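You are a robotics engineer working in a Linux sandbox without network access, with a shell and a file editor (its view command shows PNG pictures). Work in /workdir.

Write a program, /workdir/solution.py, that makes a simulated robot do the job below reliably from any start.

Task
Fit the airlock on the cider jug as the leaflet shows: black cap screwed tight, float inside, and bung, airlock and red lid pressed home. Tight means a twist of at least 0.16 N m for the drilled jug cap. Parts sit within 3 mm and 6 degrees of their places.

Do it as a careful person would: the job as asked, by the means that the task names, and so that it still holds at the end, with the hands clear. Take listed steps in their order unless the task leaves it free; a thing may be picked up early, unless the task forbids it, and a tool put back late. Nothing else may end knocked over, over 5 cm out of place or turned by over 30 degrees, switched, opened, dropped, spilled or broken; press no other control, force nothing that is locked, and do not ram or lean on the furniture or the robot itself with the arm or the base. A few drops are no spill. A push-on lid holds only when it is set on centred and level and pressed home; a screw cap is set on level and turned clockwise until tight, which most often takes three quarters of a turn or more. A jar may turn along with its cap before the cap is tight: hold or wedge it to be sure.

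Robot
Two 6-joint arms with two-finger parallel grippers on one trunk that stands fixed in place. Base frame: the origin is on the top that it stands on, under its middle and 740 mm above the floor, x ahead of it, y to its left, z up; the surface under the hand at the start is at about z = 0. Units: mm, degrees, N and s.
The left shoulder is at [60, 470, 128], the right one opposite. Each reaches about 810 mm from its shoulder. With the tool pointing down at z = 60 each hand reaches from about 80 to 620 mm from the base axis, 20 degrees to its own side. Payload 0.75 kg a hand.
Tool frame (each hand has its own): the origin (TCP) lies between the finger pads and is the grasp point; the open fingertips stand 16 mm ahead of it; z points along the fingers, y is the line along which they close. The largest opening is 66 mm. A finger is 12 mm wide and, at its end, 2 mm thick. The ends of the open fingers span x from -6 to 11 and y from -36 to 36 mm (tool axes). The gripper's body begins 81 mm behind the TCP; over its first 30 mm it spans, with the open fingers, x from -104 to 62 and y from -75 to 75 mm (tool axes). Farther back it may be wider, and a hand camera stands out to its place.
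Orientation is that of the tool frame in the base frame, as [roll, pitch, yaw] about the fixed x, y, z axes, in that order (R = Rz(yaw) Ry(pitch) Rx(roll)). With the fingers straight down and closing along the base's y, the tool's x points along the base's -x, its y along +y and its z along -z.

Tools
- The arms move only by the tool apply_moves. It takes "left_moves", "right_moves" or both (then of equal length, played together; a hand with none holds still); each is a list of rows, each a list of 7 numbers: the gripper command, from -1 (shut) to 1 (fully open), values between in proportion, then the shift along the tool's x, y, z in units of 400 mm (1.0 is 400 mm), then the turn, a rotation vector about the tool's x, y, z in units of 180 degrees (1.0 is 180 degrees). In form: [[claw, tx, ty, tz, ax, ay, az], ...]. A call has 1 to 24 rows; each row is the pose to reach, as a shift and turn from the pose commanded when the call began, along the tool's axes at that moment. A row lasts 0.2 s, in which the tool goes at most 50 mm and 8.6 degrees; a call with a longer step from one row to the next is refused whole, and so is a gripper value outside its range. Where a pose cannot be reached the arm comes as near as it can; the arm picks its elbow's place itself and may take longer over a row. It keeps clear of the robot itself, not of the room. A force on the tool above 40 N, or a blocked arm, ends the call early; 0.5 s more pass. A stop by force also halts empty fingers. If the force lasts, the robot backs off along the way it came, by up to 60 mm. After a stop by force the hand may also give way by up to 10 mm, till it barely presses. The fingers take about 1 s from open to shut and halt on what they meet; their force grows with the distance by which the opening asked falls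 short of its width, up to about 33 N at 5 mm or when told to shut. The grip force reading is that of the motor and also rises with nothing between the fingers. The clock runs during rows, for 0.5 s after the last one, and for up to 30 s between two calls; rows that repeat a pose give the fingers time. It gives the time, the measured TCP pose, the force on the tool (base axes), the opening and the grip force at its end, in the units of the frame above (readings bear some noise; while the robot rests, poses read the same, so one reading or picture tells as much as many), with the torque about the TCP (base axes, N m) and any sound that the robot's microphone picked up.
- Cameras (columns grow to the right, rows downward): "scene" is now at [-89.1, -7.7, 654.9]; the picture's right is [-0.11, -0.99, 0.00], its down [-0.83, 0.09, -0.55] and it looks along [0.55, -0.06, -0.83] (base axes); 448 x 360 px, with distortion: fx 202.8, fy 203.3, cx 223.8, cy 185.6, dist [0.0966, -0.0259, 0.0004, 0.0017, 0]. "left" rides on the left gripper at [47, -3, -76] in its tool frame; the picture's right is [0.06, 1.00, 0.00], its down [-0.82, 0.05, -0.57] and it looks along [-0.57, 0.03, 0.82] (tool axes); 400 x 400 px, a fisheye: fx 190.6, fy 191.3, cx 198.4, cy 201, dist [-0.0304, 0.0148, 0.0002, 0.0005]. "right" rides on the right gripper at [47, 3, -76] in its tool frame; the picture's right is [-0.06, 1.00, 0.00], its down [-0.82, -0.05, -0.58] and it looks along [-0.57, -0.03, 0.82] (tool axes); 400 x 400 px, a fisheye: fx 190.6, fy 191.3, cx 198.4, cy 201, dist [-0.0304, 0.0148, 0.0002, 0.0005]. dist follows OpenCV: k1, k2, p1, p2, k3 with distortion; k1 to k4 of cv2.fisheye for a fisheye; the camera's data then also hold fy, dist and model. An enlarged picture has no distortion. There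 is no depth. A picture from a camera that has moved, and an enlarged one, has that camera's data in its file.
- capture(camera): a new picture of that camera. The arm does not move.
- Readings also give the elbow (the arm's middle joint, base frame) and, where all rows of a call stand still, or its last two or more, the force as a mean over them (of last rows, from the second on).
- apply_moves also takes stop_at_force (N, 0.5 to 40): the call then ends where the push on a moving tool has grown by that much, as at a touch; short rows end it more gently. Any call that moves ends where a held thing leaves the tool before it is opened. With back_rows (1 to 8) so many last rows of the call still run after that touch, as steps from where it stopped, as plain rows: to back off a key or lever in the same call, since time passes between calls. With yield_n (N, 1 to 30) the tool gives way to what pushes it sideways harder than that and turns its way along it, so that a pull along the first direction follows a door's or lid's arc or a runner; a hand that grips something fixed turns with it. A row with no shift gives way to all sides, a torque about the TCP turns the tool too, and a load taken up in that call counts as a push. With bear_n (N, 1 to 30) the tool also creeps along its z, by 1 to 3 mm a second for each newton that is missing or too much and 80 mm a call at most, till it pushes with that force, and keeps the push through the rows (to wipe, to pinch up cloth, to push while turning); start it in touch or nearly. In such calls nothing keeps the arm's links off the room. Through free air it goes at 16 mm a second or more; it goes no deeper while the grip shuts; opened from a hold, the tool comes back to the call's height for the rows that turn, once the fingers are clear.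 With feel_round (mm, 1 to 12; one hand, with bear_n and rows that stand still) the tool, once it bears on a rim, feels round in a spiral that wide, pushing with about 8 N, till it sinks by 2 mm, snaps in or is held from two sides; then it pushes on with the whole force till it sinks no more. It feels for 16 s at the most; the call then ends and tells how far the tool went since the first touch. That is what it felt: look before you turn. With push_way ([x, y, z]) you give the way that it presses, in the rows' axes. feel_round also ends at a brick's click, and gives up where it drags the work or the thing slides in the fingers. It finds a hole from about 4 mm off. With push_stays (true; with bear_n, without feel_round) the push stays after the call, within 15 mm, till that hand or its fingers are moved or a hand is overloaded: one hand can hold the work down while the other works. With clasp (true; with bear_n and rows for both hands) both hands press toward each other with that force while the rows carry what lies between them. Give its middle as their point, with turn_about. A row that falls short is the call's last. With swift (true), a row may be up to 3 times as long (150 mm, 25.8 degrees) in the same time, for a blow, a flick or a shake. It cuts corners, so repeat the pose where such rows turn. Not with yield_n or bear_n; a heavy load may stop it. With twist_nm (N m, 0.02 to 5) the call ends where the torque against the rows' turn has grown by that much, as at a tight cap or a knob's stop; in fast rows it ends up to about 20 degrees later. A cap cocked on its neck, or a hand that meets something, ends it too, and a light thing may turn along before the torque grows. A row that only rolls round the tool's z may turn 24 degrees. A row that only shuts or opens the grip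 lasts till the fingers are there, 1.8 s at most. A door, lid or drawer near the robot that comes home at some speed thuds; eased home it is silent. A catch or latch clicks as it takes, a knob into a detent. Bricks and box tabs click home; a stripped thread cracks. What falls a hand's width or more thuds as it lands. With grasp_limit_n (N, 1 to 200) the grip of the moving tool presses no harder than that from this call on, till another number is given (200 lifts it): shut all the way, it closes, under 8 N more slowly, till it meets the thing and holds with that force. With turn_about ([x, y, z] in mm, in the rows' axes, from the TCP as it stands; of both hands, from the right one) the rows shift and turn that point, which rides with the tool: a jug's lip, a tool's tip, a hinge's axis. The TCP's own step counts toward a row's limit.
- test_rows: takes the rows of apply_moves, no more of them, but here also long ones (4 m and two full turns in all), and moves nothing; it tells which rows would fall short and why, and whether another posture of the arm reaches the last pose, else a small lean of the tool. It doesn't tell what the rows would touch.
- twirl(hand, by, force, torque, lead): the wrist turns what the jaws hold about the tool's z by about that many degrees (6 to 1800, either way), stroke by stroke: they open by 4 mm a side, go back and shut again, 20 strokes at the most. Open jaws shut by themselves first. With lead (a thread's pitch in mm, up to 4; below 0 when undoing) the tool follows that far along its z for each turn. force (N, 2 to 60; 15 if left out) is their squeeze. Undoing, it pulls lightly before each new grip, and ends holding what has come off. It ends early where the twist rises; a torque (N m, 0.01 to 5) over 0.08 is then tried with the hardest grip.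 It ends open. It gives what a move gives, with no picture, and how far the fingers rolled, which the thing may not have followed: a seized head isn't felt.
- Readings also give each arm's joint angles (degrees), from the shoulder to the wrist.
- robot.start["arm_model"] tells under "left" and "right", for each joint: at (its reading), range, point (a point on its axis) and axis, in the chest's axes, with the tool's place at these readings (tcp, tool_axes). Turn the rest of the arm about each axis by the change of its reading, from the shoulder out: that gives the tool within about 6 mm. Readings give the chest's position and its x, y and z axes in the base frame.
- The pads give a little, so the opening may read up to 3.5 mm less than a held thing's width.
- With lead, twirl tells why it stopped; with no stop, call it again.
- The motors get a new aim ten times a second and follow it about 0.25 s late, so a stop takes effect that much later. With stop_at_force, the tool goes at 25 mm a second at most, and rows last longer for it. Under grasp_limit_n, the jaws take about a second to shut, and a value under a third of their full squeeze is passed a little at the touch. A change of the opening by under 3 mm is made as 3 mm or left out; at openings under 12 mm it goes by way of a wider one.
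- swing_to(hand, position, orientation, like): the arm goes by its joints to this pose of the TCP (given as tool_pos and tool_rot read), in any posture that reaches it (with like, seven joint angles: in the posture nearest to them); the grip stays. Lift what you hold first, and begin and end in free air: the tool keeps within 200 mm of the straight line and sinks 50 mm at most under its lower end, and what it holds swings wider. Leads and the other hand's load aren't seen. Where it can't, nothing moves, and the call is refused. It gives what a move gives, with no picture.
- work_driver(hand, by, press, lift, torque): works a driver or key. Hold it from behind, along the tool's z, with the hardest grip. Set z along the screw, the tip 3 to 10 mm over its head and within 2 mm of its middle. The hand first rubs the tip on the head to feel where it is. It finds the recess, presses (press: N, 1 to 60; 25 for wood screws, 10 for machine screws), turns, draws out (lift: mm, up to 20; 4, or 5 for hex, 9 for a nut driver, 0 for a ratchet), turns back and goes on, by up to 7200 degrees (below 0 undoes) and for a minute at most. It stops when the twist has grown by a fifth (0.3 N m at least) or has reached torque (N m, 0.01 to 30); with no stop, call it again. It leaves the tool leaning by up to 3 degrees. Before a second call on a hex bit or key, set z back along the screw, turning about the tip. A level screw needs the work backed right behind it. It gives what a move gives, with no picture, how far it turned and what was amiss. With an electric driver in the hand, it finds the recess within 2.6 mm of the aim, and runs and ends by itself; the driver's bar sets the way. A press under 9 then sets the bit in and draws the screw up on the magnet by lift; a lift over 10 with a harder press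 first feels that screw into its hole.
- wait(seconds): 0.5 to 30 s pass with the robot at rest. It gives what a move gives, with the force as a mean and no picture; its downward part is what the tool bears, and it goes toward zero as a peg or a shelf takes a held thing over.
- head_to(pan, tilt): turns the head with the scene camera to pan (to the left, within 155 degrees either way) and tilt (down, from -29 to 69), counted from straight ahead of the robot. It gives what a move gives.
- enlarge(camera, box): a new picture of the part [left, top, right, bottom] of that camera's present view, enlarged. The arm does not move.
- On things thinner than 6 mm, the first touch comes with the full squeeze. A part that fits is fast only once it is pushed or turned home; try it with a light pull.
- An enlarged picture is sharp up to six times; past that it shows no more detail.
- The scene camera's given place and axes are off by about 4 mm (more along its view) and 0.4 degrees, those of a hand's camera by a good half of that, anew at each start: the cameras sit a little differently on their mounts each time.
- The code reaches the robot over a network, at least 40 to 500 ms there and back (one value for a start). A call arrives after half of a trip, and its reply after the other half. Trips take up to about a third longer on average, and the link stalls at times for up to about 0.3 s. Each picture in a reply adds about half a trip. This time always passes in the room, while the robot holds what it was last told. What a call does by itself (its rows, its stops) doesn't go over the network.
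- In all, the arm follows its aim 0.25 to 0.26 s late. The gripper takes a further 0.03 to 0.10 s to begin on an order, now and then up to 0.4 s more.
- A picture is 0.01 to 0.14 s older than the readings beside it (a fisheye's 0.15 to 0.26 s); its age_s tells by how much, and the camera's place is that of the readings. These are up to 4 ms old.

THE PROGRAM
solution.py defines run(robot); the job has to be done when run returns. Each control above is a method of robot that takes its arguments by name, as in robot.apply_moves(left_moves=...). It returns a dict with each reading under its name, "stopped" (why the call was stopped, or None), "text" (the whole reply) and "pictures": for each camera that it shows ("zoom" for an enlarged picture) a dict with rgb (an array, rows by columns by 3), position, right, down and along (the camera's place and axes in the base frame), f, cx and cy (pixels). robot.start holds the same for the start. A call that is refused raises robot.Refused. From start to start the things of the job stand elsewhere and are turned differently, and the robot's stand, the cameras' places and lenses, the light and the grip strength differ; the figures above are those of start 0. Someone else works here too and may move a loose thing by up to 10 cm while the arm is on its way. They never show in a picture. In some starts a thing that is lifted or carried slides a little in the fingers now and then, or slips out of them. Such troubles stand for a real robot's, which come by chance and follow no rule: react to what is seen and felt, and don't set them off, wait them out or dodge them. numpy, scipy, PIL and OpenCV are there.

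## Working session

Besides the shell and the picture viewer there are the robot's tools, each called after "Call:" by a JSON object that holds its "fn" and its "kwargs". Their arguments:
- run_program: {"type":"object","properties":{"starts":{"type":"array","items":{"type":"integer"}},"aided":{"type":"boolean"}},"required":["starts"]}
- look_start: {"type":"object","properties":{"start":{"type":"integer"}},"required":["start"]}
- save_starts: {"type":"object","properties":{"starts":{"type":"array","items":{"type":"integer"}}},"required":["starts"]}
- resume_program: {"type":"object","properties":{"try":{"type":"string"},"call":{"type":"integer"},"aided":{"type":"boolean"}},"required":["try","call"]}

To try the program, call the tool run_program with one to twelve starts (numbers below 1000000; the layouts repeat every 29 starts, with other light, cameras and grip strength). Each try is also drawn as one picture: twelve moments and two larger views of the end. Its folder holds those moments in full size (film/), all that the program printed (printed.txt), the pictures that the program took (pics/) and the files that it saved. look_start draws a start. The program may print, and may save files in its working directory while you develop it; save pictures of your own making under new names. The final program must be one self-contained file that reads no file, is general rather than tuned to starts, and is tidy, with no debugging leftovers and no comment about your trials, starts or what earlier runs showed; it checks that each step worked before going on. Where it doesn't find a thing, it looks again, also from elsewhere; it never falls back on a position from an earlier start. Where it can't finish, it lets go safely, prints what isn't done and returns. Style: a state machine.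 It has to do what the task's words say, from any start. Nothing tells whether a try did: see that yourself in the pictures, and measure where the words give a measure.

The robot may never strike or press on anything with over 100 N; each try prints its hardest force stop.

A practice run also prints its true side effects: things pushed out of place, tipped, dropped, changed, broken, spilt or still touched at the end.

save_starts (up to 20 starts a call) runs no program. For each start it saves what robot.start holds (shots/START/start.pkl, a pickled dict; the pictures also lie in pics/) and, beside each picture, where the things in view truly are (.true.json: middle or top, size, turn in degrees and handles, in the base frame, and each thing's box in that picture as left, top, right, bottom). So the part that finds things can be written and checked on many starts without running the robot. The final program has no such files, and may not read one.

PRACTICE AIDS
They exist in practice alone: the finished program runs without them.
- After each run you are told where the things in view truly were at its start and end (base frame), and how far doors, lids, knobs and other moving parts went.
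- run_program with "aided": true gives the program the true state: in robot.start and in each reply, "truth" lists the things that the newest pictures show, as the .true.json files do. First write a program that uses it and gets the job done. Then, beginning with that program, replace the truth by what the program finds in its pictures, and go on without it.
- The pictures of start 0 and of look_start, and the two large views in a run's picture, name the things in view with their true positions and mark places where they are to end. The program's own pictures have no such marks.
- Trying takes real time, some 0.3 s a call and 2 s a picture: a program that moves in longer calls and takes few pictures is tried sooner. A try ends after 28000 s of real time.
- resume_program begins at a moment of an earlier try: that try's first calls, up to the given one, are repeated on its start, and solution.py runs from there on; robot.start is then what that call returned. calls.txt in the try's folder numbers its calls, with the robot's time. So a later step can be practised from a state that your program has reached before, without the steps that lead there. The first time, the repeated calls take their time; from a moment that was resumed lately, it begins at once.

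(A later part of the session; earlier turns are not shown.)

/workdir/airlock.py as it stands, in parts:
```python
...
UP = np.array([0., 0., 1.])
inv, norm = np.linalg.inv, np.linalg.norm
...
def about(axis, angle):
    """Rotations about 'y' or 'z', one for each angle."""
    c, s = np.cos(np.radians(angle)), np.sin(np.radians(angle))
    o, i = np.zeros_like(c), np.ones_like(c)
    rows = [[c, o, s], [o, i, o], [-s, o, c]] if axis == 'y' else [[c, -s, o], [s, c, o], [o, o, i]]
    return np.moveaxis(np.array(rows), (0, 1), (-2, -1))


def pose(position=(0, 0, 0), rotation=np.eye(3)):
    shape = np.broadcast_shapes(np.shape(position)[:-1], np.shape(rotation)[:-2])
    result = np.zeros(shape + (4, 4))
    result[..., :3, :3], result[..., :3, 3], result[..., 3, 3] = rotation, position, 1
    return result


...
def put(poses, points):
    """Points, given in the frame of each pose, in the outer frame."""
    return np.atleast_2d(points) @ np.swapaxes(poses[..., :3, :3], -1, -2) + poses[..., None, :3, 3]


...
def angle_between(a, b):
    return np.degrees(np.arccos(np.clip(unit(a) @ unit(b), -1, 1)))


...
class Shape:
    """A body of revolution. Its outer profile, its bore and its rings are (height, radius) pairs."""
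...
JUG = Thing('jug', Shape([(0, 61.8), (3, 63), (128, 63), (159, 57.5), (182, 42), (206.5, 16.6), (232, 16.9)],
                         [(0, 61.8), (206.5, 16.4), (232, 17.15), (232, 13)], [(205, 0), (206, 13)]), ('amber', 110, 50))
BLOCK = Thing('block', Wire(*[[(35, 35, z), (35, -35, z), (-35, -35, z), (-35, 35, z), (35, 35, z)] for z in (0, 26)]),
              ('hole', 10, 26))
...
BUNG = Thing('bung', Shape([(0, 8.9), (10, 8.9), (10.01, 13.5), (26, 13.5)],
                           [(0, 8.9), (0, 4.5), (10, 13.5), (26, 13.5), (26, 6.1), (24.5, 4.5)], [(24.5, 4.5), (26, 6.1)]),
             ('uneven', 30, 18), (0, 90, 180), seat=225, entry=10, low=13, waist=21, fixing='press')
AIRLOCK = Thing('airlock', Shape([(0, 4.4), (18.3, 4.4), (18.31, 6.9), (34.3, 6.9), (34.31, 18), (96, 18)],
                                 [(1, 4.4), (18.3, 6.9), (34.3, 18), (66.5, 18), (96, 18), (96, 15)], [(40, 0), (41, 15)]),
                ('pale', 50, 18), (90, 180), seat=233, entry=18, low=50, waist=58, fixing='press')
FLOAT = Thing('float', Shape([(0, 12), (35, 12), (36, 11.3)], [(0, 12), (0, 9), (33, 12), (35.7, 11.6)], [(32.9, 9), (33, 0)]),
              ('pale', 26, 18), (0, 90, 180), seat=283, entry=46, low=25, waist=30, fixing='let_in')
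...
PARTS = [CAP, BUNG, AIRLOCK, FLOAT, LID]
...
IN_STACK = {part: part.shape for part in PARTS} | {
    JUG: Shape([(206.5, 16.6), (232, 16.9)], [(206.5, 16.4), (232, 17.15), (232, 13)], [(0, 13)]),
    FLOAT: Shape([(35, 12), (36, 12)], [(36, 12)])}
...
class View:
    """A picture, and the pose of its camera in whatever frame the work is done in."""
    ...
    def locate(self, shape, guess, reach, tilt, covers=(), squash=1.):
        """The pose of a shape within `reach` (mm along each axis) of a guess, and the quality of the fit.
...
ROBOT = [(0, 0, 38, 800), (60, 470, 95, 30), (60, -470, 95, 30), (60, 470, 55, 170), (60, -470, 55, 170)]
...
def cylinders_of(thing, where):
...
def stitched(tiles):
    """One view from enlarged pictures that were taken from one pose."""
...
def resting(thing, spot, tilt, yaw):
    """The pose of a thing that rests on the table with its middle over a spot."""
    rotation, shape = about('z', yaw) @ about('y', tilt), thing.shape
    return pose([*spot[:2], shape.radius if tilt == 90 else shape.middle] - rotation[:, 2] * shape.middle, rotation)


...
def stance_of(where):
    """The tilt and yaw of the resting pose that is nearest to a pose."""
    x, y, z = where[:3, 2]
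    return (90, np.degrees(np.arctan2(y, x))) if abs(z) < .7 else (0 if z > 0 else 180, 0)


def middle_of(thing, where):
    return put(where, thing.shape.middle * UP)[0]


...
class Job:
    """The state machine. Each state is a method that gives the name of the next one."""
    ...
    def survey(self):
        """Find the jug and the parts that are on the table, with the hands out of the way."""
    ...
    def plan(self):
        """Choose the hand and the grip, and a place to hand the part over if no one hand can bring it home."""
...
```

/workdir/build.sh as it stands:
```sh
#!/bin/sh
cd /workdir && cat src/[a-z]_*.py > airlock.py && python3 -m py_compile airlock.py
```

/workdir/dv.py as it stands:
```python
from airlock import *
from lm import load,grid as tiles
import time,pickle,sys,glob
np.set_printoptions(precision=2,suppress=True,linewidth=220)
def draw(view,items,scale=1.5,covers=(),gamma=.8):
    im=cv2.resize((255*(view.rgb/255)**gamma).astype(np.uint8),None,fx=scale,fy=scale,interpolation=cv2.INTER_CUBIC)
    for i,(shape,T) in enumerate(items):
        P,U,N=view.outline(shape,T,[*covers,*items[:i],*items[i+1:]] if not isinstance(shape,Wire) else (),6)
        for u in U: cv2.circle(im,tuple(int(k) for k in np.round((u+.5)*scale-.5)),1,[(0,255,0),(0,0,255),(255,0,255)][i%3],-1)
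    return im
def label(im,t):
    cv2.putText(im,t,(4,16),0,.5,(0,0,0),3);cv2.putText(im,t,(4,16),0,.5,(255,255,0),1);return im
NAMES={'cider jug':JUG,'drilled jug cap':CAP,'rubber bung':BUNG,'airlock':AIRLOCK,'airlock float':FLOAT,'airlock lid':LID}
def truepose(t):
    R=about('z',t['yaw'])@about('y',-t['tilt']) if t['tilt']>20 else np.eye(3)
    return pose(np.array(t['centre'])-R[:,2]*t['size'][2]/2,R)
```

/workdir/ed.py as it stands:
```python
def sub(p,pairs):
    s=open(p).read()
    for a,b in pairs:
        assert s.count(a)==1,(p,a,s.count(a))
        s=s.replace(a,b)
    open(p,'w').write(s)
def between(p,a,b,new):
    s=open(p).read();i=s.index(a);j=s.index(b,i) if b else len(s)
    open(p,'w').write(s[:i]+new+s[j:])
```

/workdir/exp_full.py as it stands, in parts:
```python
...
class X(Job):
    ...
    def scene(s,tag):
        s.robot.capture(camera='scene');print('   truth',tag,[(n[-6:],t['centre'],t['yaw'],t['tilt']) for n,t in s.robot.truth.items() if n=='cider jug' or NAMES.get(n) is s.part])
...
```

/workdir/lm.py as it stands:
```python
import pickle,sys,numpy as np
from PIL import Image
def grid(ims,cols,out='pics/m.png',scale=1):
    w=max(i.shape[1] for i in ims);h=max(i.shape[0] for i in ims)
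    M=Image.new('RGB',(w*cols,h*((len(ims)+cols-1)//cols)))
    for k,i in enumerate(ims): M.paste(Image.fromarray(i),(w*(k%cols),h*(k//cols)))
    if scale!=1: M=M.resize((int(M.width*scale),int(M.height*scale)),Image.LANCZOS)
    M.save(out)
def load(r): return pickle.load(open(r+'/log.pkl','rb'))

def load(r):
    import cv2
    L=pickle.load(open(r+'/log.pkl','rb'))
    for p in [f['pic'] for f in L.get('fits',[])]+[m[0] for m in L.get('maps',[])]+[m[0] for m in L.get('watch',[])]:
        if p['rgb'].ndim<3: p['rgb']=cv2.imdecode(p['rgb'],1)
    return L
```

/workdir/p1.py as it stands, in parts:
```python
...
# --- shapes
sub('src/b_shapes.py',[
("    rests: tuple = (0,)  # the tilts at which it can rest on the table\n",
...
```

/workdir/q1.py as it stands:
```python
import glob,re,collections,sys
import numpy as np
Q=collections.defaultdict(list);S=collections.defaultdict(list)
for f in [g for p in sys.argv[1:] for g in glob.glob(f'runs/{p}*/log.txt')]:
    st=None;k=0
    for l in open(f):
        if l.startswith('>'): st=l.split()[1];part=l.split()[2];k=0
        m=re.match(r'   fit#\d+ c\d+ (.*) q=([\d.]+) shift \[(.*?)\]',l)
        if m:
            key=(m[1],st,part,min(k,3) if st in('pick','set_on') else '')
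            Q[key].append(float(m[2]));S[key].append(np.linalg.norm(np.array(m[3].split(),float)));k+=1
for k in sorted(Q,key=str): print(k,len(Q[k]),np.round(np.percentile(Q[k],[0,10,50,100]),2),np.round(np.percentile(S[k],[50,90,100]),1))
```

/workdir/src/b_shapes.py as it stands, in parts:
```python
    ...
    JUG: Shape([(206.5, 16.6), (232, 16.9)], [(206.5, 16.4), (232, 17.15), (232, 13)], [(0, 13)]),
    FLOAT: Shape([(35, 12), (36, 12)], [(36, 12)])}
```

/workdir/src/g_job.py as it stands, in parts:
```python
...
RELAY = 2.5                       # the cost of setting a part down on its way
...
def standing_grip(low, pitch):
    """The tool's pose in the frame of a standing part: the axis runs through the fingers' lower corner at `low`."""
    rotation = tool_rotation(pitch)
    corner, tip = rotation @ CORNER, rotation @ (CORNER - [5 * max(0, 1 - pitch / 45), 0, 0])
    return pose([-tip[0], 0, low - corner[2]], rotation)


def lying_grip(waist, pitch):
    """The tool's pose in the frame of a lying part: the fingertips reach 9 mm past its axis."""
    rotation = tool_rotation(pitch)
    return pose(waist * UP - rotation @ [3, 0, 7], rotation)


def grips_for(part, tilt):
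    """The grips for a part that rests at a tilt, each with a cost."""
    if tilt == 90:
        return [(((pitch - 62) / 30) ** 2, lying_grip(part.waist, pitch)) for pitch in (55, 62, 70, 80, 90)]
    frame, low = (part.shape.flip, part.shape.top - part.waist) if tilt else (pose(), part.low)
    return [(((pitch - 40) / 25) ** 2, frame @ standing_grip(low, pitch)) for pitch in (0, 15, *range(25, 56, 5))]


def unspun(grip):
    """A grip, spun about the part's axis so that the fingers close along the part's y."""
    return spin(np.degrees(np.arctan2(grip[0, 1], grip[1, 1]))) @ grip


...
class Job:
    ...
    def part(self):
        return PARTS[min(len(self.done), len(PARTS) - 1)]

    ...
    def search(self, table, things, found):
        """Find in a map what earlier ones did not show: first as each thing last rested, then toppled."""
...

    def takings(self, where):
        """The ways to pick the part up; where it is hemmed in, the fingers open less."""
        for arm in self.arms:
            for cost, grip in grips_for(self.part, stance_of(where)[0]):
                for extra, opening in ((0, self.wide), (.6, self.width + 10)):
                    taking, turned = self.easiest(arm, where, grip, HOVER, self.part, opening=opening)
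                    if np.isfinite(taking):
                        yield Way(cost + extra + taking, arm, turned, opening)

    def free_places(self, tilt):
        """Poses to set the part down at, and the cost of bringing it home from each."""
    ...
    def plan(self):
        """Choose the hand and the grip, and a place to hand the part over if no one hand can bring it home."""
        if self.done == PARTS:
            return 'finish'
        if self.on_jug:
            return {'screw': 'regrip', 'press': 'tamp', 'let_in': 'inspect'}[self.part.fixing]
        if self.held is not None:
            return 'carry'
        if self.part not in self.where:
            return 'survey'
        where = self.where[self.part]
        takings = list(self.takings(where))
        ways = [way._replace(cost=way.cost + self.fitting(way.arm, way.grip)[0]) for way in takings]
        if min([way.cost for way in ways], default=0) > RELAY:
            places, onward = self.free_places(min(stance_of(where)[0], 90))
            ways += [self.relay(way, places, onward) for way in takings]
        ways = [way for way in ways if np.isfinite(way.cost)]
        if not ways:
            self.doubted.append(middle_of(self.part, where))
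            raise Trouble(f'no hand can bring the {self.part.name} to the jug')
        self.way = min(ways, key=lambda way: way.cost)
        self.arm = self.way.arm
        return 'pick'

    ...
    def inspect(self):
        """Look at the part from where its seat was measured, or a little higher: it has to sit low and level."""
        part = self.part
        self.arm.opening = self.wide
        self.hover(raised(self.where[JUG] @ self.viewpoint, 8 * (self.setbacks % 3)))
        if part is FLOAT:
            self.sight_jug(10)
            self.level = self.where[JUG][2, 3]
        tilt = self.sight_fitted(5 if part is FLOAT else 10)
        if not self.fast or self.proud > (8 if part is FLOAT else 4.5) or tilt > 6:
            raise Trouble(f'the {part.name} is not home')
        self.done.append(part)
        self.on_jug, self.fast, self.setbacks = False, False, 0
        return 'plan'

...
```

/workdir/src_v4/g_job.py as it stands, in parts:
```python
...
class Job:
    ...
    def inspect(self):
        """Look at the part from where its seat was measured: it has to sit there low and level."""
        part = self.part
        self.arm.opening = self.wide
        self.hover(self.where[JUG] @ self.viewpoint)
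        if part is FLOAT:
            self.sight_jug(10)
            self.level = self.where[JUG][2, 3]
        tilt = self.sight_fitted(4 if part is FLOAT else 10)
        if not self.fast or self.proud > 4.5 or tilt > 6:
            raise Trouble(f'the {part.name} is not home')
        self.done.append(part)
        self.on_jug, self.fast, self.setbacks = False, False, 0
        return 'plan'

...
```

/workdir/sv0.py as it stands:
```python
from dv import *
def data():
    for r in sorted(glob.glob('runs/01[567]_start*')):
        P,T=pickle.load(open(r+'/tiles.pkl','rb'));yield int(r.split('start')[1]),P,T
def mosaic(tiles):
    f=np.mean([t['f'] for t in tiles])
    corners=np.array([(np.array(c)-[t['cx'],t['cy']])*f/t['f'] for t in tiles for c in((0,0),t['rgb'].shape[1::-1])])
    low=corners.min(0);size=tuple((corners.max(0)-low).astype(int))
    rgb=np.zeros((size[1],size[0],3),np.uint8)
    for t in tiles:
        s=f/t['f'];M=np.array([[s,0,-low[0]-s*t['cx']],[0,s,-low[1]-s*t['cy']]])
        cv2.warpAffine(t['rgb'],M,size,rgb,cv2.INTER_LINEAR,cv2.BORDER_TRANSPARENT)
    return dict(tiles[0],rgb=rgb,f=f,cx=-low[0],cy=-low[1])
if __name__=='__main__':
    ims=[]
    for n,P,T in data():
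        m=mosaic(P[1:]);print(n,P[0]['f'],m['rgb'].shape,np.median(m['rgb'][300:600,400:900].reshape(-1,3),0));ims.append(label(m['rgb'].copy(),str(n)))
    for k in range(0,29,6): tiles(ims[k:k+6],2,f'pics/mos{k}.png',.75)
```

```bash
cd /workdir && cat > mc0.py <<'E'
from dv import *
from sv0 import data
class R: Refused=Exception
out={}
for n,P,T in data():
    s=n%29;r=R();r.start=pickle.load(open(f'shots/{s}/start.pkl','rb'))
    job=Job(r);job.park=lambda a:0;job.views=lambda:[stitched(P[1:])];job.survey()
    tr=json.load(open(sorted(glob.glob(f'shots/{s}/pics/*scene.true.json'))[0]))['things'] if (json:=__import__('json')) else 0
    out[s]=({t.name:w for t,w in job.where.items()},job.clutter,tr);print(s,len(job.where),end='; ',flush=True)
pickle.dump(out,open('mc0.pkl','wb'))
E
cat > mc.py <<'E'
from dv import *
class R: Refused=Exception
D=pickle.load(open('mc0.pkl','rb'));TH={t.name:t for t in [JUG,BLOCK,*PARTS]}
def leaf(tr):
    for t in tr:
        if t['name']=='leaflet':
            Rm=about('z',t['yaw']);return [(*(np.array(t['centre'])+Rm@[a,b,0])[:2],12,100) for a in np.arange(-198,199,18) for b in np.arange(-84,85,21)]
    return []
def make(s):
    r=R();r.start=pickle.load(open(f'shots/{s}/start.pkl','rb'));job=Job(r)
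    job.where={TH[k]:w.copy() for k,w in D[s][0].items()};job.clutter=D[s][1];return job
def gap_of(job,th,s):
    others=ROBOT+leaf(D[s][2])+[c for t,w in job.where.items() if t is not th for c in cylinders_of(t,w)]
    C=np.array(cylinders_of(th,job.where[th]));O=np.array(others)
    return (norm(C[:,None,:2]-O[:,:2],axis=-1)-C[:,None,2]-O[:,2]).min()
def case(s,k,seed,jug=False):
    rnd=np.random.default_rng([s,k,seed,jug]);job=make(s)
    for p in PARTS[:k]: job.done.append(p);job.where.pop(p)
    th=JUG if jug else PARTS[k];w0=job.where[th]
    for _ in range(50):
        a=rnd.uniform(0,360);job.where[th]=pose(about('z',a)@[rnd.uniform(60,100),0,0])@w0
        if gap_of(job,th,s)>8 and job.where[th][0,3]>-60: break
    if th is BUNG and rnd.random()<.5: job.where[th]=resting(th,job.where[th][:3,3],90,a+180)
    return job,gap_of(job,th,s),th
def attempt(job):
    try: job.plan();return f"{job.way.cost:.1f}{'R' if job.way.stopover is not None else ''}"
    except Trouble: return 'FAIL'
if __name__=='__main__':
    for seed in eval(sys.argv[1]):
      for s in range(29):
        for k in range(5):
            job,g,th=case(s,k,seed);t=time.process_time();print('part',s,k,seed,f'gap {g:.0f}',middle_of(th,job.where[th]).round(),attempt(job),f'{time.process_time()-t:.1f}s',flush=True)
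        job,g,th=case(s,0,seed,True);o=[]
        for p in PARTS: o.append(attempt(job));job.done.append(p);job.where.pop(p)
        print('jug',s,0,seed,f'gap {g:.0f}',middle_of(th,job.where[th]).round(),*o,flush=True)
E
export OMP_NUM_THREADS=1 OPENBLAS_NUM_THREADS=1; python3 mc0.py; (timeout 420 python3 mc.py "[0,2]" > mc_a.txt & timeout 420 python3 mc.py "[1,3]" > mc_b.txt; wait); cat mc_a.txt mc_b.txt | grep -c part; cat mc_a.txt mc_b.txt | grep -c jug; grep -h FAIL mc_a.txt mc_b.txt
```

```text
0 7; 1 7; 2 7; 3 7; 4 7; 5 7; 6 7; 7 7; 8 7; 9 7; 10 7; 11 7; 12 7; 13 7; 14 7; 15 7; 16 7; 17 7; 18 7; 19 7; 20 7; 21 7; 22 7; 23 7; 24 7; 25 7; 26 7; 27 7; 28 7; 580
116
part 2 1 0 gap 36 [315. 101.  14.] FAIL 0.0s
part 9 1 0 gap 30 [371.  94.  14.] FAIL 0.0s
jug 15 0 2 gap 13 [296.  52. 116.] 1.1 0.8 FAIL 0.6 0.2
jug 20 0 2 gap 31 [219.  12. 116.] 1.3 0.8 FAIL 0.6 0.1
part 21 2 2 gap 9 [303. -18.  18.] FAIL 0.0s
part 28 1 2 gap 21 [358.  65.  14.] FAIL 0.0s
part 0 2 1 gap 19 [  71. -297.   18.] FAIL 0.0s
part 0 1 3 gap 38 [344.  77.  14.] FAIL 0.0s
part 0 2 3 gap 19 [  91. -299.   18.] FAIL 0.0s
jug 3 0 3 gap 155 [530.  19. 116.] 1.7 1.2 0.1 FAIL FAIL
part 7 2 3 gap 8 [202.  99.  18.] FAIL 0.0s
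part 13 2 3 gap 10 [320.  70.  18.] FAIL 0.0s
part 15 2 3 gap 8 [237.  11.  18.] FAIL 0.0s
```

```bash
cd /workdir && python3 - <<'E'
from ed import *
between('src/g_job.py',"def grips_for(","def unspun(",'''def grips_for(part, tilt):
    """The grips for a part that rests at a tilt, each with a cost."""
    top, flip = part.shape.top, part.shape.flip
    if tilt == 90:
        waists = [part.waist, 44, 84] if part is AIRLOCK else [part.waist]
        return [(((pitch - 62) / 30) ** 2 + 3 * (waist != part.waist), grip) for waist in waists for pitch in (55, 62, 70, 80, 90)
                for grip in (lying_grip(waist, pitch), flip @ lying_grip(top - waist, pitch))]
    frame, low = (flip, top - part.waist) if tilt else (pose(), part.low)
    return [(((pitch - 40) / 25) ** 2, frame @ standing_grip(low, pitch)) for pitch in (0, 15, *range(25, 56, 5))]


''')
E
./build.sh; cat > mc2.py <<'E'
from mc import *
for l in open('mc_a.txt').readlines()+open('mc_b.txt').readlines():
    if 'FAIL' in l or (len(sys.argv)>1 and 'R' in l and l.startswith('part')):
        kind,s,k,seed=l.split()[:4];s,k,seed=int(s),int(k),int(seed);t=time.process_time()
        job,g,th=case(s,k,seed,kind=='jug');o=[]
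        for p in PARTS[k:k+(5 if kind=='jug' else 1)]:
            o.append(attempt(job))
            if o[-1]!='FAIL': G=job.way.grip;o[-1]+=f"/p{angle_between(G[:3,2],-UP):.0f}w{put(G,[3,0,7])[0,2]:.0f}"
            job.done.append(p);job.where.pop(p)
        print(l.strip(),'=>',*o,f'{time.process_time()-t:.1f}s',flush=True)
E
python3 mc2.py all | head -70
```

```text
part 0 3 0 gap 225 [ 439. -289.   18.] 2.6R 2.1s => 2.6R/p40w35 2.1s
part 1 3 0 gap 148 [ 413. -226.   18.] 2.6R 3.6s => 2.6R/p40w35 3.9s
part 1 4 0 gap 23 [ 216. -301.    6.] 3.0R 3.9s => 3.0R/p35w13 4.2s
part 2 1 0 gap 36 [315. 101.  14.] FAIL 0.0s => 3.8R/p118w21 2.0s
part 9 1 0 gap 30 [371.  94.  14.] FAIL 0.0s => 5.6R/p118w21 2.3s
part 10 3 0 gap 42 [  37. -322.   18.] 3.4R 2.2s => 3.4R/p40w35 2.5s
part 11 4 0 gap 19 [ 318. -277.    6.] 2.8R 2.7s => 2.8R/p35w13 2.5s
part 23 2 0 gap 65 [475. 137.  18.] 2.8R 1.2s => 2.6R/p118w58 8.4s
part 25 2 0 gap 115 [ 322. -269.   18.] 2.6R 3.4s => 2.6R/p62w58 20.0s
part 25 4 0 gap 50 [ 171. -277.    6.] 3.0R 4.4s => 3.0R/p35w13 4.6s
part 0 3 2 gap 197 [ 424. -258.   18.] 2.6R 1.8s => 2.6R/p40w35 1.8s
part 1 4 2 gap 37 [ 282. -284.    6.] 2.7R 4.2s => 2.7R/p35w13 4.2s
part 10 3 2 gap 23 [  72. -340.   18.] 3.6R 2.0s => 3.6R/p40w35 2.1s
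part 11 4 2 gap 94 [ 343. -356.    6.] 2.8R 2.3s => 2.8R/p35w13 2.5s
part 14 4 2 gap 107 [ 411. -265.    6.] 2.6R 3.2s => 2.6R/p40w13 3.2s
jug 15 0 2 gap 13 [296.  52. 116.] 1.1 0.8 FAIL 0.6 0.2 => 1.1/p40w14 0.8/p40w23 4.7/p55w84 0.6/p50w35 0.2/p50w13 2.2s
part 17 4 2 gap 214 [ 442. -213.    6.] 2.6R 2.7s => 2.6R/p40w13 2.8s
jug 20 0 2 gap 31 [219.  12. 116.] 1.3 0.8 FAIL 0.6 0.1 => 1.3/p35w15 0.8/p40w23 5.1R/p125w58 0.6/p40w35 0.1/p40w13 3.9s
part 21 2 2 gap 9 [303. -18.  18.] FAIL 0.0s => 1.1/p90w58 0.2s
part 22 3 2 gap 167 [ 399. -209.   18.] 2.6R 2.2s => 2.6R/p40w35 2.2s
part 23 2 2 gap 126 [412. 180.  18.] 2.5R 1.5s => 2.5R/p62w58 9.1s
part 25 2 2 gap 52 [ 211. -399.   18.] 2.6R 3.3s => 2.6R/p62w58 19.3s
part 25 4 2 gap 77 [ 195. -332.    6.] 3.2R 4.5s => 3.2R/p35w13 4.5s
part 28 1 2 gap 21 [358.  65.  14.] FAIL 0.0s => FAIL 0.1s
part 0 2 1 gap 19 [  71. -297.   18.] FAIL 0.0s => 2.5/p90w58 0.2s
part 0 3 1 gap 207 [ 454. -212.   18.] 2.6R 2.0s => 2.6R/p40w35 1.9s
part 1 4 1 gap 159 [ 333. -432.    6.] 2.7R 4.0s => 2.7R/p35w13 4.3s
part 4 1 1 gap 43 [161. 356.  13.] 4.1R 1.9s => 4.1R/p40w23 1.7s
part 10 3 1 gap 8 [  62. -355.   18.] 5.5R 2.1s => 5.5R/p35w36 1.9s
part 11 4 1 gap 42 [ 188. -316.    6.] 3.2R 2.8s => 3.2R/p40w13 2.5s
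part 14 4 1 gap 140 [ 444. -263.    6.] 2.6R 3.2s => 2.6R/p40w13 2.9s
part 21 3 1 gap 69 [445. -49.  18.] 2.6R 2.5s => 2.6R/p40w35 2.2s
part 23 2 1 gap 118 [420. 170.  18.] 2.5R 1.4s => 2.5R/p62w58 9.4s
part 25 2 1 gap 186 [ 348. -372.   18.] 2.6R 3.1s => 2.6R/p62w58 19.2s
part 25 4 1 gap 59 [ 182. -286.    6.] 3.0R 4.3s => 3.0R/p35w13 4.6s
part 0 1 3 gap 38 [344.  77.  14.] FAIL 0.0s => 3.6R/p125w21 3.2s
part 0 2 3 gap 19 [  91. -299.   18.] FAIL 0.0s => 2.6R/p118w58 3.5s
part 0 3 3 gap 189 [ 433. -218.   18.] 2.6R 1.8s => 2.6R/p40w35 1.8s
part 1 4 3 gap 163 [ 367. -380.    6.] 2.6R 4.1s => 2.6R/p35w13 4.3s
jug 3 0 3 gap 155 [530.  19. 116.] 1.7 1.2 0.1 FAIL FAIL => 1.7/p50w14 1.2/p50w23 0.1/p62w58 FAIL FAIL 7.1s
part 7 2 3 gap 8 [202.  99.  18.] FAIL 0.0s => 5.3/p80w44 2.5s
part 11 4 3 gap 143 [ 314. -421.    6.] 2.9R 2.6s => 2.9R/p35w13 2.4s
part 13 2 3 gap 10 [320.  70.  18.] FAIL 0.0s => 4.3R/p118w58 4.0s
part 14 4 3 gap 146 [ 451. -222.    6.] 2.6R 3.2s => 2.6R/p40w13 3.2s
part 15 2 3 gap 8 [237.  11.  18.] FAIL 0.0s => 4.2/p62w84 1.4s
part 23 2 3 gap 100 [437. 185.  18.] 2.5R 1.5s => 2.5R/p62w58 9.3s
part 25 2 3 gap 38 [ 195. -341.   18.] 2.6R 3.2s => 2.6R/p62w58 19.5s
part 25 4 3 gap 48 [ 159. -339.    6.] 3.3R 4.1s => 3.3R/p40w13 4.2s
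```

```bash
cd /workdir && python3 - <<'E'
from ed import *
between('src/g_job.py',"def grips_for(","def unspun(",'''def grips_for(part, tilt):
    """The grips for a part that rests at a tilt, each with a cost."""
    if tilt == 90:
        return [(((pitch - 62) / 30) ** 2, lying_grip(part.waist, pitch)) for pitch in (55, 62, 70, 80, 90)]
    frame, low = (part.shape.flip, part.shape.top - part.waist) if tilt else (pose(), part.low)
    return [(((pitch - 40) / 25) ** 2, frame @ standing_grip(low, pitch)) for pitch in (0, 15, *range(25, 56, 5))]


def spare_grips(part):
    """Grips from either end that only serve to take a lying part out of a tight place."""
    return [(float(waist != part.waist), grip)
            for waist in [part.waist] + [44, 84] * (part is AIRLOCK) for pitch in (55, 70, 90)
            for grip in (lying_grip(waist, pitch), part.shape.flip @ lying_grip(part.shape.top - waist, pitch))]


''')
sub('src/g_job.py',[
("    def takings(self, where):","    def takings(self, where, grips):"),
("            for cost, grip in grips_for(self.part, stance_of(where)[0]):\n                for extra","            for cost, grip in grips:\n                for extra"),
("""        takings = list(self.takings(where))
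""","""        tilt = stance_of(where)[0]
        takings = list(self.takings(where, grips_for(self.part, tilt)))
"""),
("""            places, onward = self.free_places(min(stance_of(where)[0], 90))
""","""            if tilt == 90 and not takings:
                takings = self.takings(where, spare_grips(self.part))
            places, onward = self.free_places(min(tilt, 90))
"""),
("        if min([way.cost for way in ways], default=0) > RELAY:","        if min([way.cost for way in ways], default=np.inf) > RELAY:"),
])
E
./build.sh; python3 mc2.py; grep -v -E "watch|map#" runs/023_start172/log.txt | sed -n '/^> let_in/,/^> plan .* lid/p' | cut -c1-150; python3 q1.py 023 | awk -F'[][]' '{split($2,a," "); if (a[1]<0.62) print}' | cut -c1-140
```

```text
part 2 1 0 gap 36 [315. 101.  14.] FAIL 0.0s => 3.8R/p125w21 1.2s
part 9 1 0 gap 30 [371.  94.  14.] FAIL 0.0s => FAIL 1.1s
jug 15 0 2 gap 13 [296.  52. 116.] 1.1 0.8 FAIL 0.6 0.2 => 1.1/p40w14 0.8/p40w23 5.2R/p55w84 0.6/p50w35 0.2/p50w13 1.0s
jug 20 0 2 gap 31 [219.  12. 116.] 1.3 0.8 FAIL 0.6 0.1 => 1.3/p35w15 0.8/p40w23 4.5R/p125w44 0.6/p40w35 0.1/p40w13 1.5s
part 21 2 2 gap 9 [303. -18.  18.] FAIL 0.0s => 2.6R/p90w58 2.1s
part 28 1 2 gap 21 [358.  65.  14.] FAIL 0.0s => FAIL 1.0s
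part 0 2 1 gap 19 [  71. -297.   18.] FAIL 0.0s => 2.6R/p125w58 1.3s
part 0 1 3 gap 38 [344.  77.  14.] FAIL 0.0s => 3.6R/p125w21 1.5s
part 0 2 3 gap 19 [  91. -299.   18.] FAIL 0.0s => 2.6R/p125w58 1.3s
jug 3 0 3 gap 155 [530.  19. 116.] 1.7 1.2 0.1 FAIL FAIL => 1.7/p50w14 1.2/p50w23 0.1/p62w58 FAIL FAIL 7.1s
part 7 2 3 gap 8 [202.  99.  18.] FAIL 0.0s => 4.7R/p110w44 0.7s
part 13 2 3 gap 10 [320.  70.  18.] FAIL 0.0s => 4.1R/p125w44 1.2s
part 15 2 3 gap 8 [237.  11.  18.] FAIL 0.0s => 5.0R/p70w84 0.4s
> let_in    loat r c568 t773 gap 23.2 F [5.  9.  4.1] q [58. -2. 89.  2. 32. -3.] off [-0.5  1.2 27.4]
> inspect   loat r c570 t777 gap 44.1 F [-5.1 -6.6 -6.7] q [58. -2. 84.  2. 37. -3.]
   fit#155 c572 airlock q=0.88 shift [ 0.6  0.1 -0.3] tilt [-0.2  0.3 -0. ]
   fit#156 c573 crown q=0.50 shift [-0.3 -1.3 -1.8] tilt [ 0.1 -0.2 -0. ]
   TROUBLE inspect c573: Trouble('the float is not where it was')
   proud 0.0
> back_off  loat r c573 t778 gap 44.1 F [-4.7 -5.3 -6.8] q [58. -2. 81.  2. 41. -2.]
> survey    loat r c575 t782 gap 44.1 F [-4.7 -7.8 -7.6] q [58. -0. 74.  2. 46. -2.]
> plan      loat r c583 t788 gap 44.1 F [3.9 0.6 5.9] q [-29. -35.  95.  -0. 105.   1.]
> inspect   loat r c583 t788 gap 44.1 F [3.9 0.6 5.9] q [-29. -35.  95.  -0. 105.   1.]
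   fit#157 c585 airlock q=0.87 shift [ 0.8 -0.4 -0. ] tilt [-0.2  0.3 -0. ]
   fit#158 c586 crown q=0.59 shift [-0.6 -1.4 -1.7] tilt [ 0.3 -0.3 -0. ]
   proud -1.7
> plan       lid r c586 t802 gap 44.1 F [-3.7 -7.2 -6.3] q [58. -1. 78.  1. 43. -2.]
('airlock', 'pick', 'lock', 1) 7 [0.27 0.28 0.36 0.51] [ 8.1 18.7 27.2]
('airlock', 'pick', 'lock', 2) 7 [0.25 0.39 0.53 0.6 ] [ 7.2 22.9 25.6]
('airlock', 'pick', 'lock', 3) 56 [0.27 0.46 0.88 0.96] [ 4.1 17.8 33.8]
('black cap', 'pick', 'cap', 0) 12 [0.2  0.78 0.82 0.93] [ 8.2 18.  20. ]
('black cap', 'pick', 'cap', 1) 12 [0.15 0.35 0.42 0.58] [11.8 15.7 23.4]
('black cap', 'pick', 'cap', 2) 12 [0.13 0.36 0.44 0.57] [12.6 15.8 22.1]
('black cap', 'pick', 'cap', 3) 94 [0.18 0.44 0.63 0.97] [ 1.7 13.7 23.2]
('bung', 'pick', 'bung', 0) 10 [0.37 0.76 0.87 0.91] [ 6.2 10.9 19.6]
('bung', 'pick', 'bung', 1) 10 [0.29 0.34 0.37 0.48] [ 9.  13.5 18.1]
('bung', 'pick', 'bung', 2) 10 [0.3  0.36 0.44 0.87] [ 9.1 21.1 22.7]
('bung', 'pick', 'bung', 3) 78 [0.25 0.43 0.68 0.92] [ 7.5 17.  24.1]
('crown', 'inspect', 'loat', '') 4 [0.5  0.53 0.61 0.77] [2.5 2.7 2.8]
('float', 'pick', 'loat', 0) 9 [0.28 0.71 0.87 0.96] [ 4.6 12.3 30.1]
('float', 'pick', 'loat', 1) 9 [0.34 0.39 0.55 0.83] [16.3 48.5 50. ]
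('float', 'pick', 'loat', 2) 9 [0.31 0.4  0.48 0.8 ] [18.  44.2 45.4]
('float', 'pick', 'loat', 3) 68 [0.35 0.43 0.8  0.96] [ 2.1 13.5 20.3]
('neck', 'set_on', 'cap', 2) 5 [0.6  0.61 0.67 0.73] [0.7 1.  1.2]
('red lid', 'pick', 'lid', 1) 6 [0.45 0.46 0.52 0.55] [13.7 16.9 17.3]
('red lid', 'pick', 'lid', 2) 6 [0.47 0.48 0.52 0.55] [13.2 17.6 17.6]
('red lid', 'pick', 'lid', 3) 48 [0.4  0.5  0.73 0.93] [ 1.9 12.6 17.9]
```

```bash
cd /workdir && cat > t12.py <<'E'
from dv import *
def crowns():
  for run in sorted(r for p in ('021','022','023','024','025') for r in glob.glob(f'runs/{p}*')):
    try: F=load(run)['fits']
    except Exception: continue
    for i,f in enumerate(F):
        if f['name']=='crown' and (f['q']>.45 or F[i-1]['n']<600 or '159' not in run): yield run,i,f,F[i-1]
if __name__=='__main__':
    C=list(crowns());pickle.dump(C,open('crowns.pkl','wb'));ims=[]
    for run,i,f,g in C:
        v=View(f['pic'],f['camera']);ims.append(label(draw(v,[(IN_STACK[FLOAT],f['T'])],.65,gamma=1.6),f"{run[-3:]} #{i} {f['q']:.2f}"))
    tiles(ims,6)
E
python3 t12.py
```

```text
(no output)
```

View /workdir/pics/m.png

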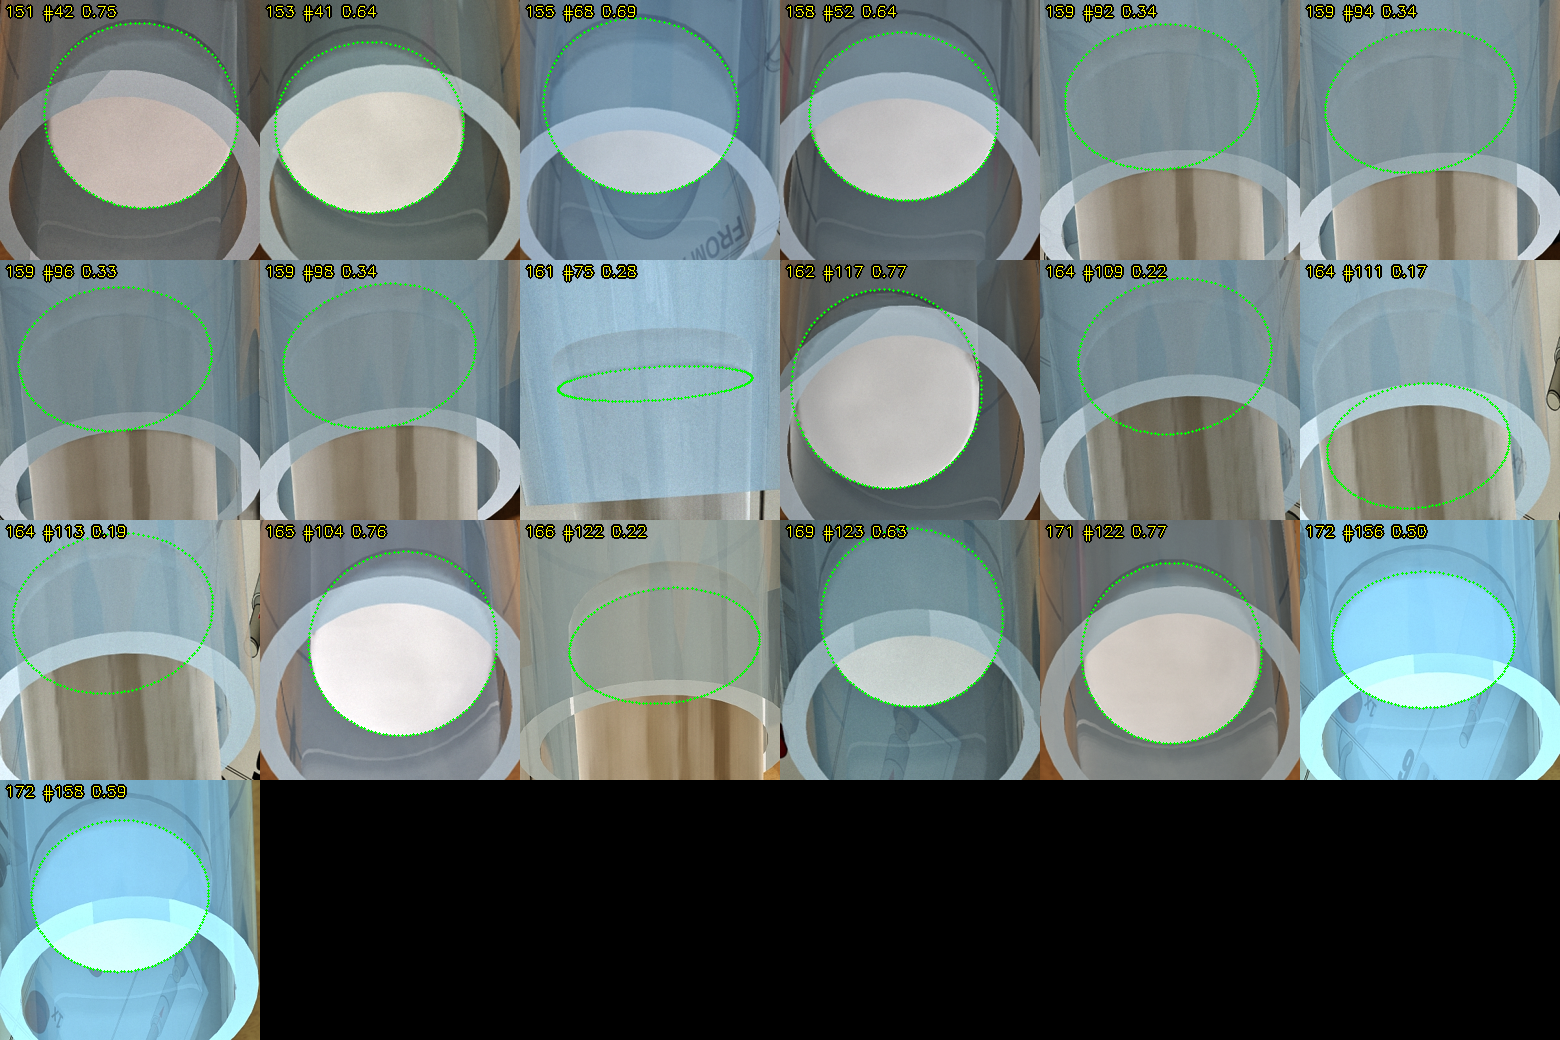

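```bash
cd /workdir && cat > t13.py <<'E'
from dv import *
C=pickle.load(open('crowns.pkl','rb'))
M={'A':Shape([(35,12),(36,12)],[(36,12)]),
   'B':Shape([(32,12),(33.9,12),(35,12),(36,11.3)],[(33,12),(35.7,11.6)]),
   'C':Shape([(32.5,12),(34,12),(36,12)],[(33,12),(35.7,11.8)])}
for run,i,f,g in C:
    v=View(f['pic'],f['camera']);o=[]
    for k,s in M.items():
        T,q=v.locate(s,f['guess'],(5,5,3.5),f['tilt']);o.append(f"{k} {q:.2f} {(put(T,36*UP)-put(f['guess'],36*UP))[0].round(1)} t{angle_between(T[:3,2],UP):.0f}")
    print(run[-3:],i,f"view {angle_between(v.eye-put(f['guess'],36*UP)[0],UP):.0f}",*o,sep=' | ')
E
python3 t13.py
```

```text
151 | 42 | view 42 | A 0.74 [-1.7  4.1  1.4] t3 | B 0.64 [-0.7  3.   1.1] t0 | C 0.65 [ 0.3  1.7 -0.6] t1
153 | 41 | view 42 | A 0.68 [-0.4 -3.6  0.9] t2 | B 0.62 [ 0.9 -2.2  0.3] t0 | C 0.64 [ 1.2 -1.9 -0.4] t1
155 | 68 | view 52 | A 0.67 [-4.8  4.5  1.6] t3 | B 0.62 [-2.9  2.4  0.7] t0 | C 0.60 [-2.6  2.   0.3] t0
158 | 52 | view 43 | A 0.78 [-4.2  2.8  1.3] t2 | B 0.63 [-2.8  1.8  0.9] t0 | C 0.62 [-2.6  1.5  0.4] t1
159 | 92 | view 62 | A 0.34 [-1.4 -2.  -2.8] t1 | B 0.26 [-3.4 -4.3 -0.8] t1 | C 0.25 [-2.4 -3.2 -1.7] t1
159 | 94 | view 61 | A 0.34 [-1.9 -2.3 -2.5] t1 | B 0.25 [-3.5 -4.4 -0.7] t1 | C 0.25 [-2.8 -3.5 -1.3] t1
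159 | 96 | view 62 | A 0.33 [-1.  -2.9 -2.5] t1 | B 0.25 [-2.9 -5.1 -0.5] t1 | C 0.25 [-1.9 -4.  -1.3] t1
159 | 98 | view 62 | A 0.34 [-1.9 -2.6 -2.8] t1 | B 0.26 [-3.3 -4.5 -1.1] t1 | C 0.26 [-2.6 -3.6 -1.8] t1
161 | 75 | view 84 | A 0.29 [-0.6  0.6 -3.9] t1 | B 0.33 [-2.1  0.8 -0.8] t0 | C 0.33 [-2.6  0.6 -0.7] t0
162 | 117 | view 35 | A 0.80 [-3.1 -0.8  1.7] t2 | B 0.66 [-2.3 -1.4  1.9] t0 | C 0.63 [-2.  -1.7  1.2] t1
164 | 109 | view 56 | A 0.25 [3.7 3.9 2.4] t0 | B 0.21 [5.8 5.2 0.9] t0 | C 0.21 [2.6 2.8 3.6] t0
164 | 111 | view 56 | A 0.25 [2.7 0.5 5.8] t0 | B 0.21 [4.2 1.8 4.4] t0 | C 0.21 [1.7 2.3 5.7] t0
164 | 113 | view 56 | A 0.27 [3.9 2.  4.2] t0 | B 0.18 [4.  1.5 4.5] t0 | C 0.20 [3.8 1.6 4.6] t0
165 | 104 | view 37 | A 0.76 [-2.5 -2.3  1.5] t3 | B 0.63 [-2.2 -1.4  1.8] t0 | C 0.58 [-1.6 -0.4  0.2] t1
166 | 122 | view 64 | A 0.31 [-4.  -3.6 -0.7] t2 | B 0.18 [-3.6 -2.1 -0. ] t1 | C 0.18 [-2.1  0.5 -1.4] t0
169 | 123 | view 50 | A 0.63 [-1.6 -1.5 -1.7] t1 | B 0.61 [-2.8 -3.3  0.6] t1 | C 0.63 [-2.1 -2.4 -0.5] t1
171 | 122 | view 40 | A 0.77 [-0.9 -1.9  1.6] t3 | B 0.59 [-0.4 -0.6  1.5] t0 | C 0.64 [-0.3 -0.3  1. ] t1
172 | 156 | view 57 | A 0.50 [-0.3 -1.3 -1.8] t0 | B 0.58 [-1.7 -3.1  0.2] t0 | C 0.58 [-1.4 -2.7 -0.2] t0
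172 | 158 | view 54 | A 0.59 [-0.6 -1.4 -1.7] t0 | B 0.61 [-2.  -3.3  0.5] t0 | C 0.64 [-1.8 -3.   0.1] t0
```

```bash
cd /workdir && python3 - <<'E'
from ed import *
sub('src/b_shapes.py',[("    FLOAT: Shape([(35, 12), (36, 12)], [(36, 12)])}","    FLOAT: Shape([(32, 12), (33.9, 12), (35, 12), (36, 11.3)], [(33, 12), (35.7, 11.6)])}")])
sub('src/g_job.py',[("self.proud > (8 if part is FLOAT else 4.5) or","self.proud > 4.5 or")])
E
./build.sh; cat > t14.py <<'E'
from dv import *
import re
for run in sorted(r for p in sys.argv[1:] for r in glob.glob(f'runs/{p}*')):
    try: L=load(run)['calls']
    except Exception: continue
    lines=[l for l in open(run+'/log.txt') if l.startswith('>')];tw=[]
    for a,b in zip(lines,lines[1:]):
        if a.startswith('> screw'):
            c0,c1=[int(re.search(r' c(\d+)',x)[1]) for x in (a,b)];s='left' if ' l c' in a else 'right'
            tw+=[r[s+'_wrist_torque'][2] for n,name,k,r in L if c0<n<=c1-3]
    if not tw: continue
    tw=np.array(tw);m=np.array([np.mean(tw[max(0,i-1):i+1])-min(np.median(tw[:i+1]),.25) for i in range(len(tw))])
    print(run[5:],len(tw),'median',np.median(tw).round(2),'max excess before',m[:-4].max().round(2),'last',tw[-6:])
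E
python3 t14.py 021 022 023
```

```text
021_start151 49 median 0.15 max excess before 0.02 last [0.16 0.14 0.15 0.29 0.44 0.63]
021_start153 48 median 0.13 max excess before 0.05 last [0.13 0.13 0.13 0.21 0.37 0.46]
021_start155 50 median 0.14 max excess before 0.03 last [0.16 0.13 0.29 0.39 0.38 0.47]
021_start158 48 median 0.16 max excess before 0.05 last [0.16 0.15 0.16 0.2  0.36 0.77]
022_start159 48 median 0.17 max excess before 0.05 last [0.19 0.2  0.17 0.21 0.41 0.94]
022_start161 48 median 0.14 max excess before 0.03 last [0.15 0.13 0.11 0.14 0.35 1.07]
022_start162 49 median 0.16 max excess before 0.07 last [0.21 0.22 0.17 0.33 0.44 0.86]
022_start164 49 median 0.12 max excess before 0.05 last [0.13 0.13 0.1  0.23 0.37 0.64]
022_start165 49 median 0.17 max excess before 0.04 last [0.2  0.13 0.15 0.23 0.4  0.72]
022_start166 49 median 0.15 max excess before 0.05 last [0.18 0.2  0.2  0.33 0.31 0.77]
023_start167 49 median 0.13 max excess before 0.03 last [0.17 0.14 0.12 0.25 0.42 0.8 ]
023_start169 50 median 0.16 max excess before 0.04 last [0.14 0.15 0.3  0.41 0.25 0.73]
023_start171 52 median 0.16 max excess before 0.07 last [0.17 0.12 0.17 0.34 0.38 0.8 ]
023_start172 49 median 0.16 max excess before 0.07 last [0.17 0.19 0.1  0.25 0.3  0.84]
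023_start173 49 median 0.15 max excess before 0.07 last [0.16 0.14 0.17 0.31 0.43 0.74]
```

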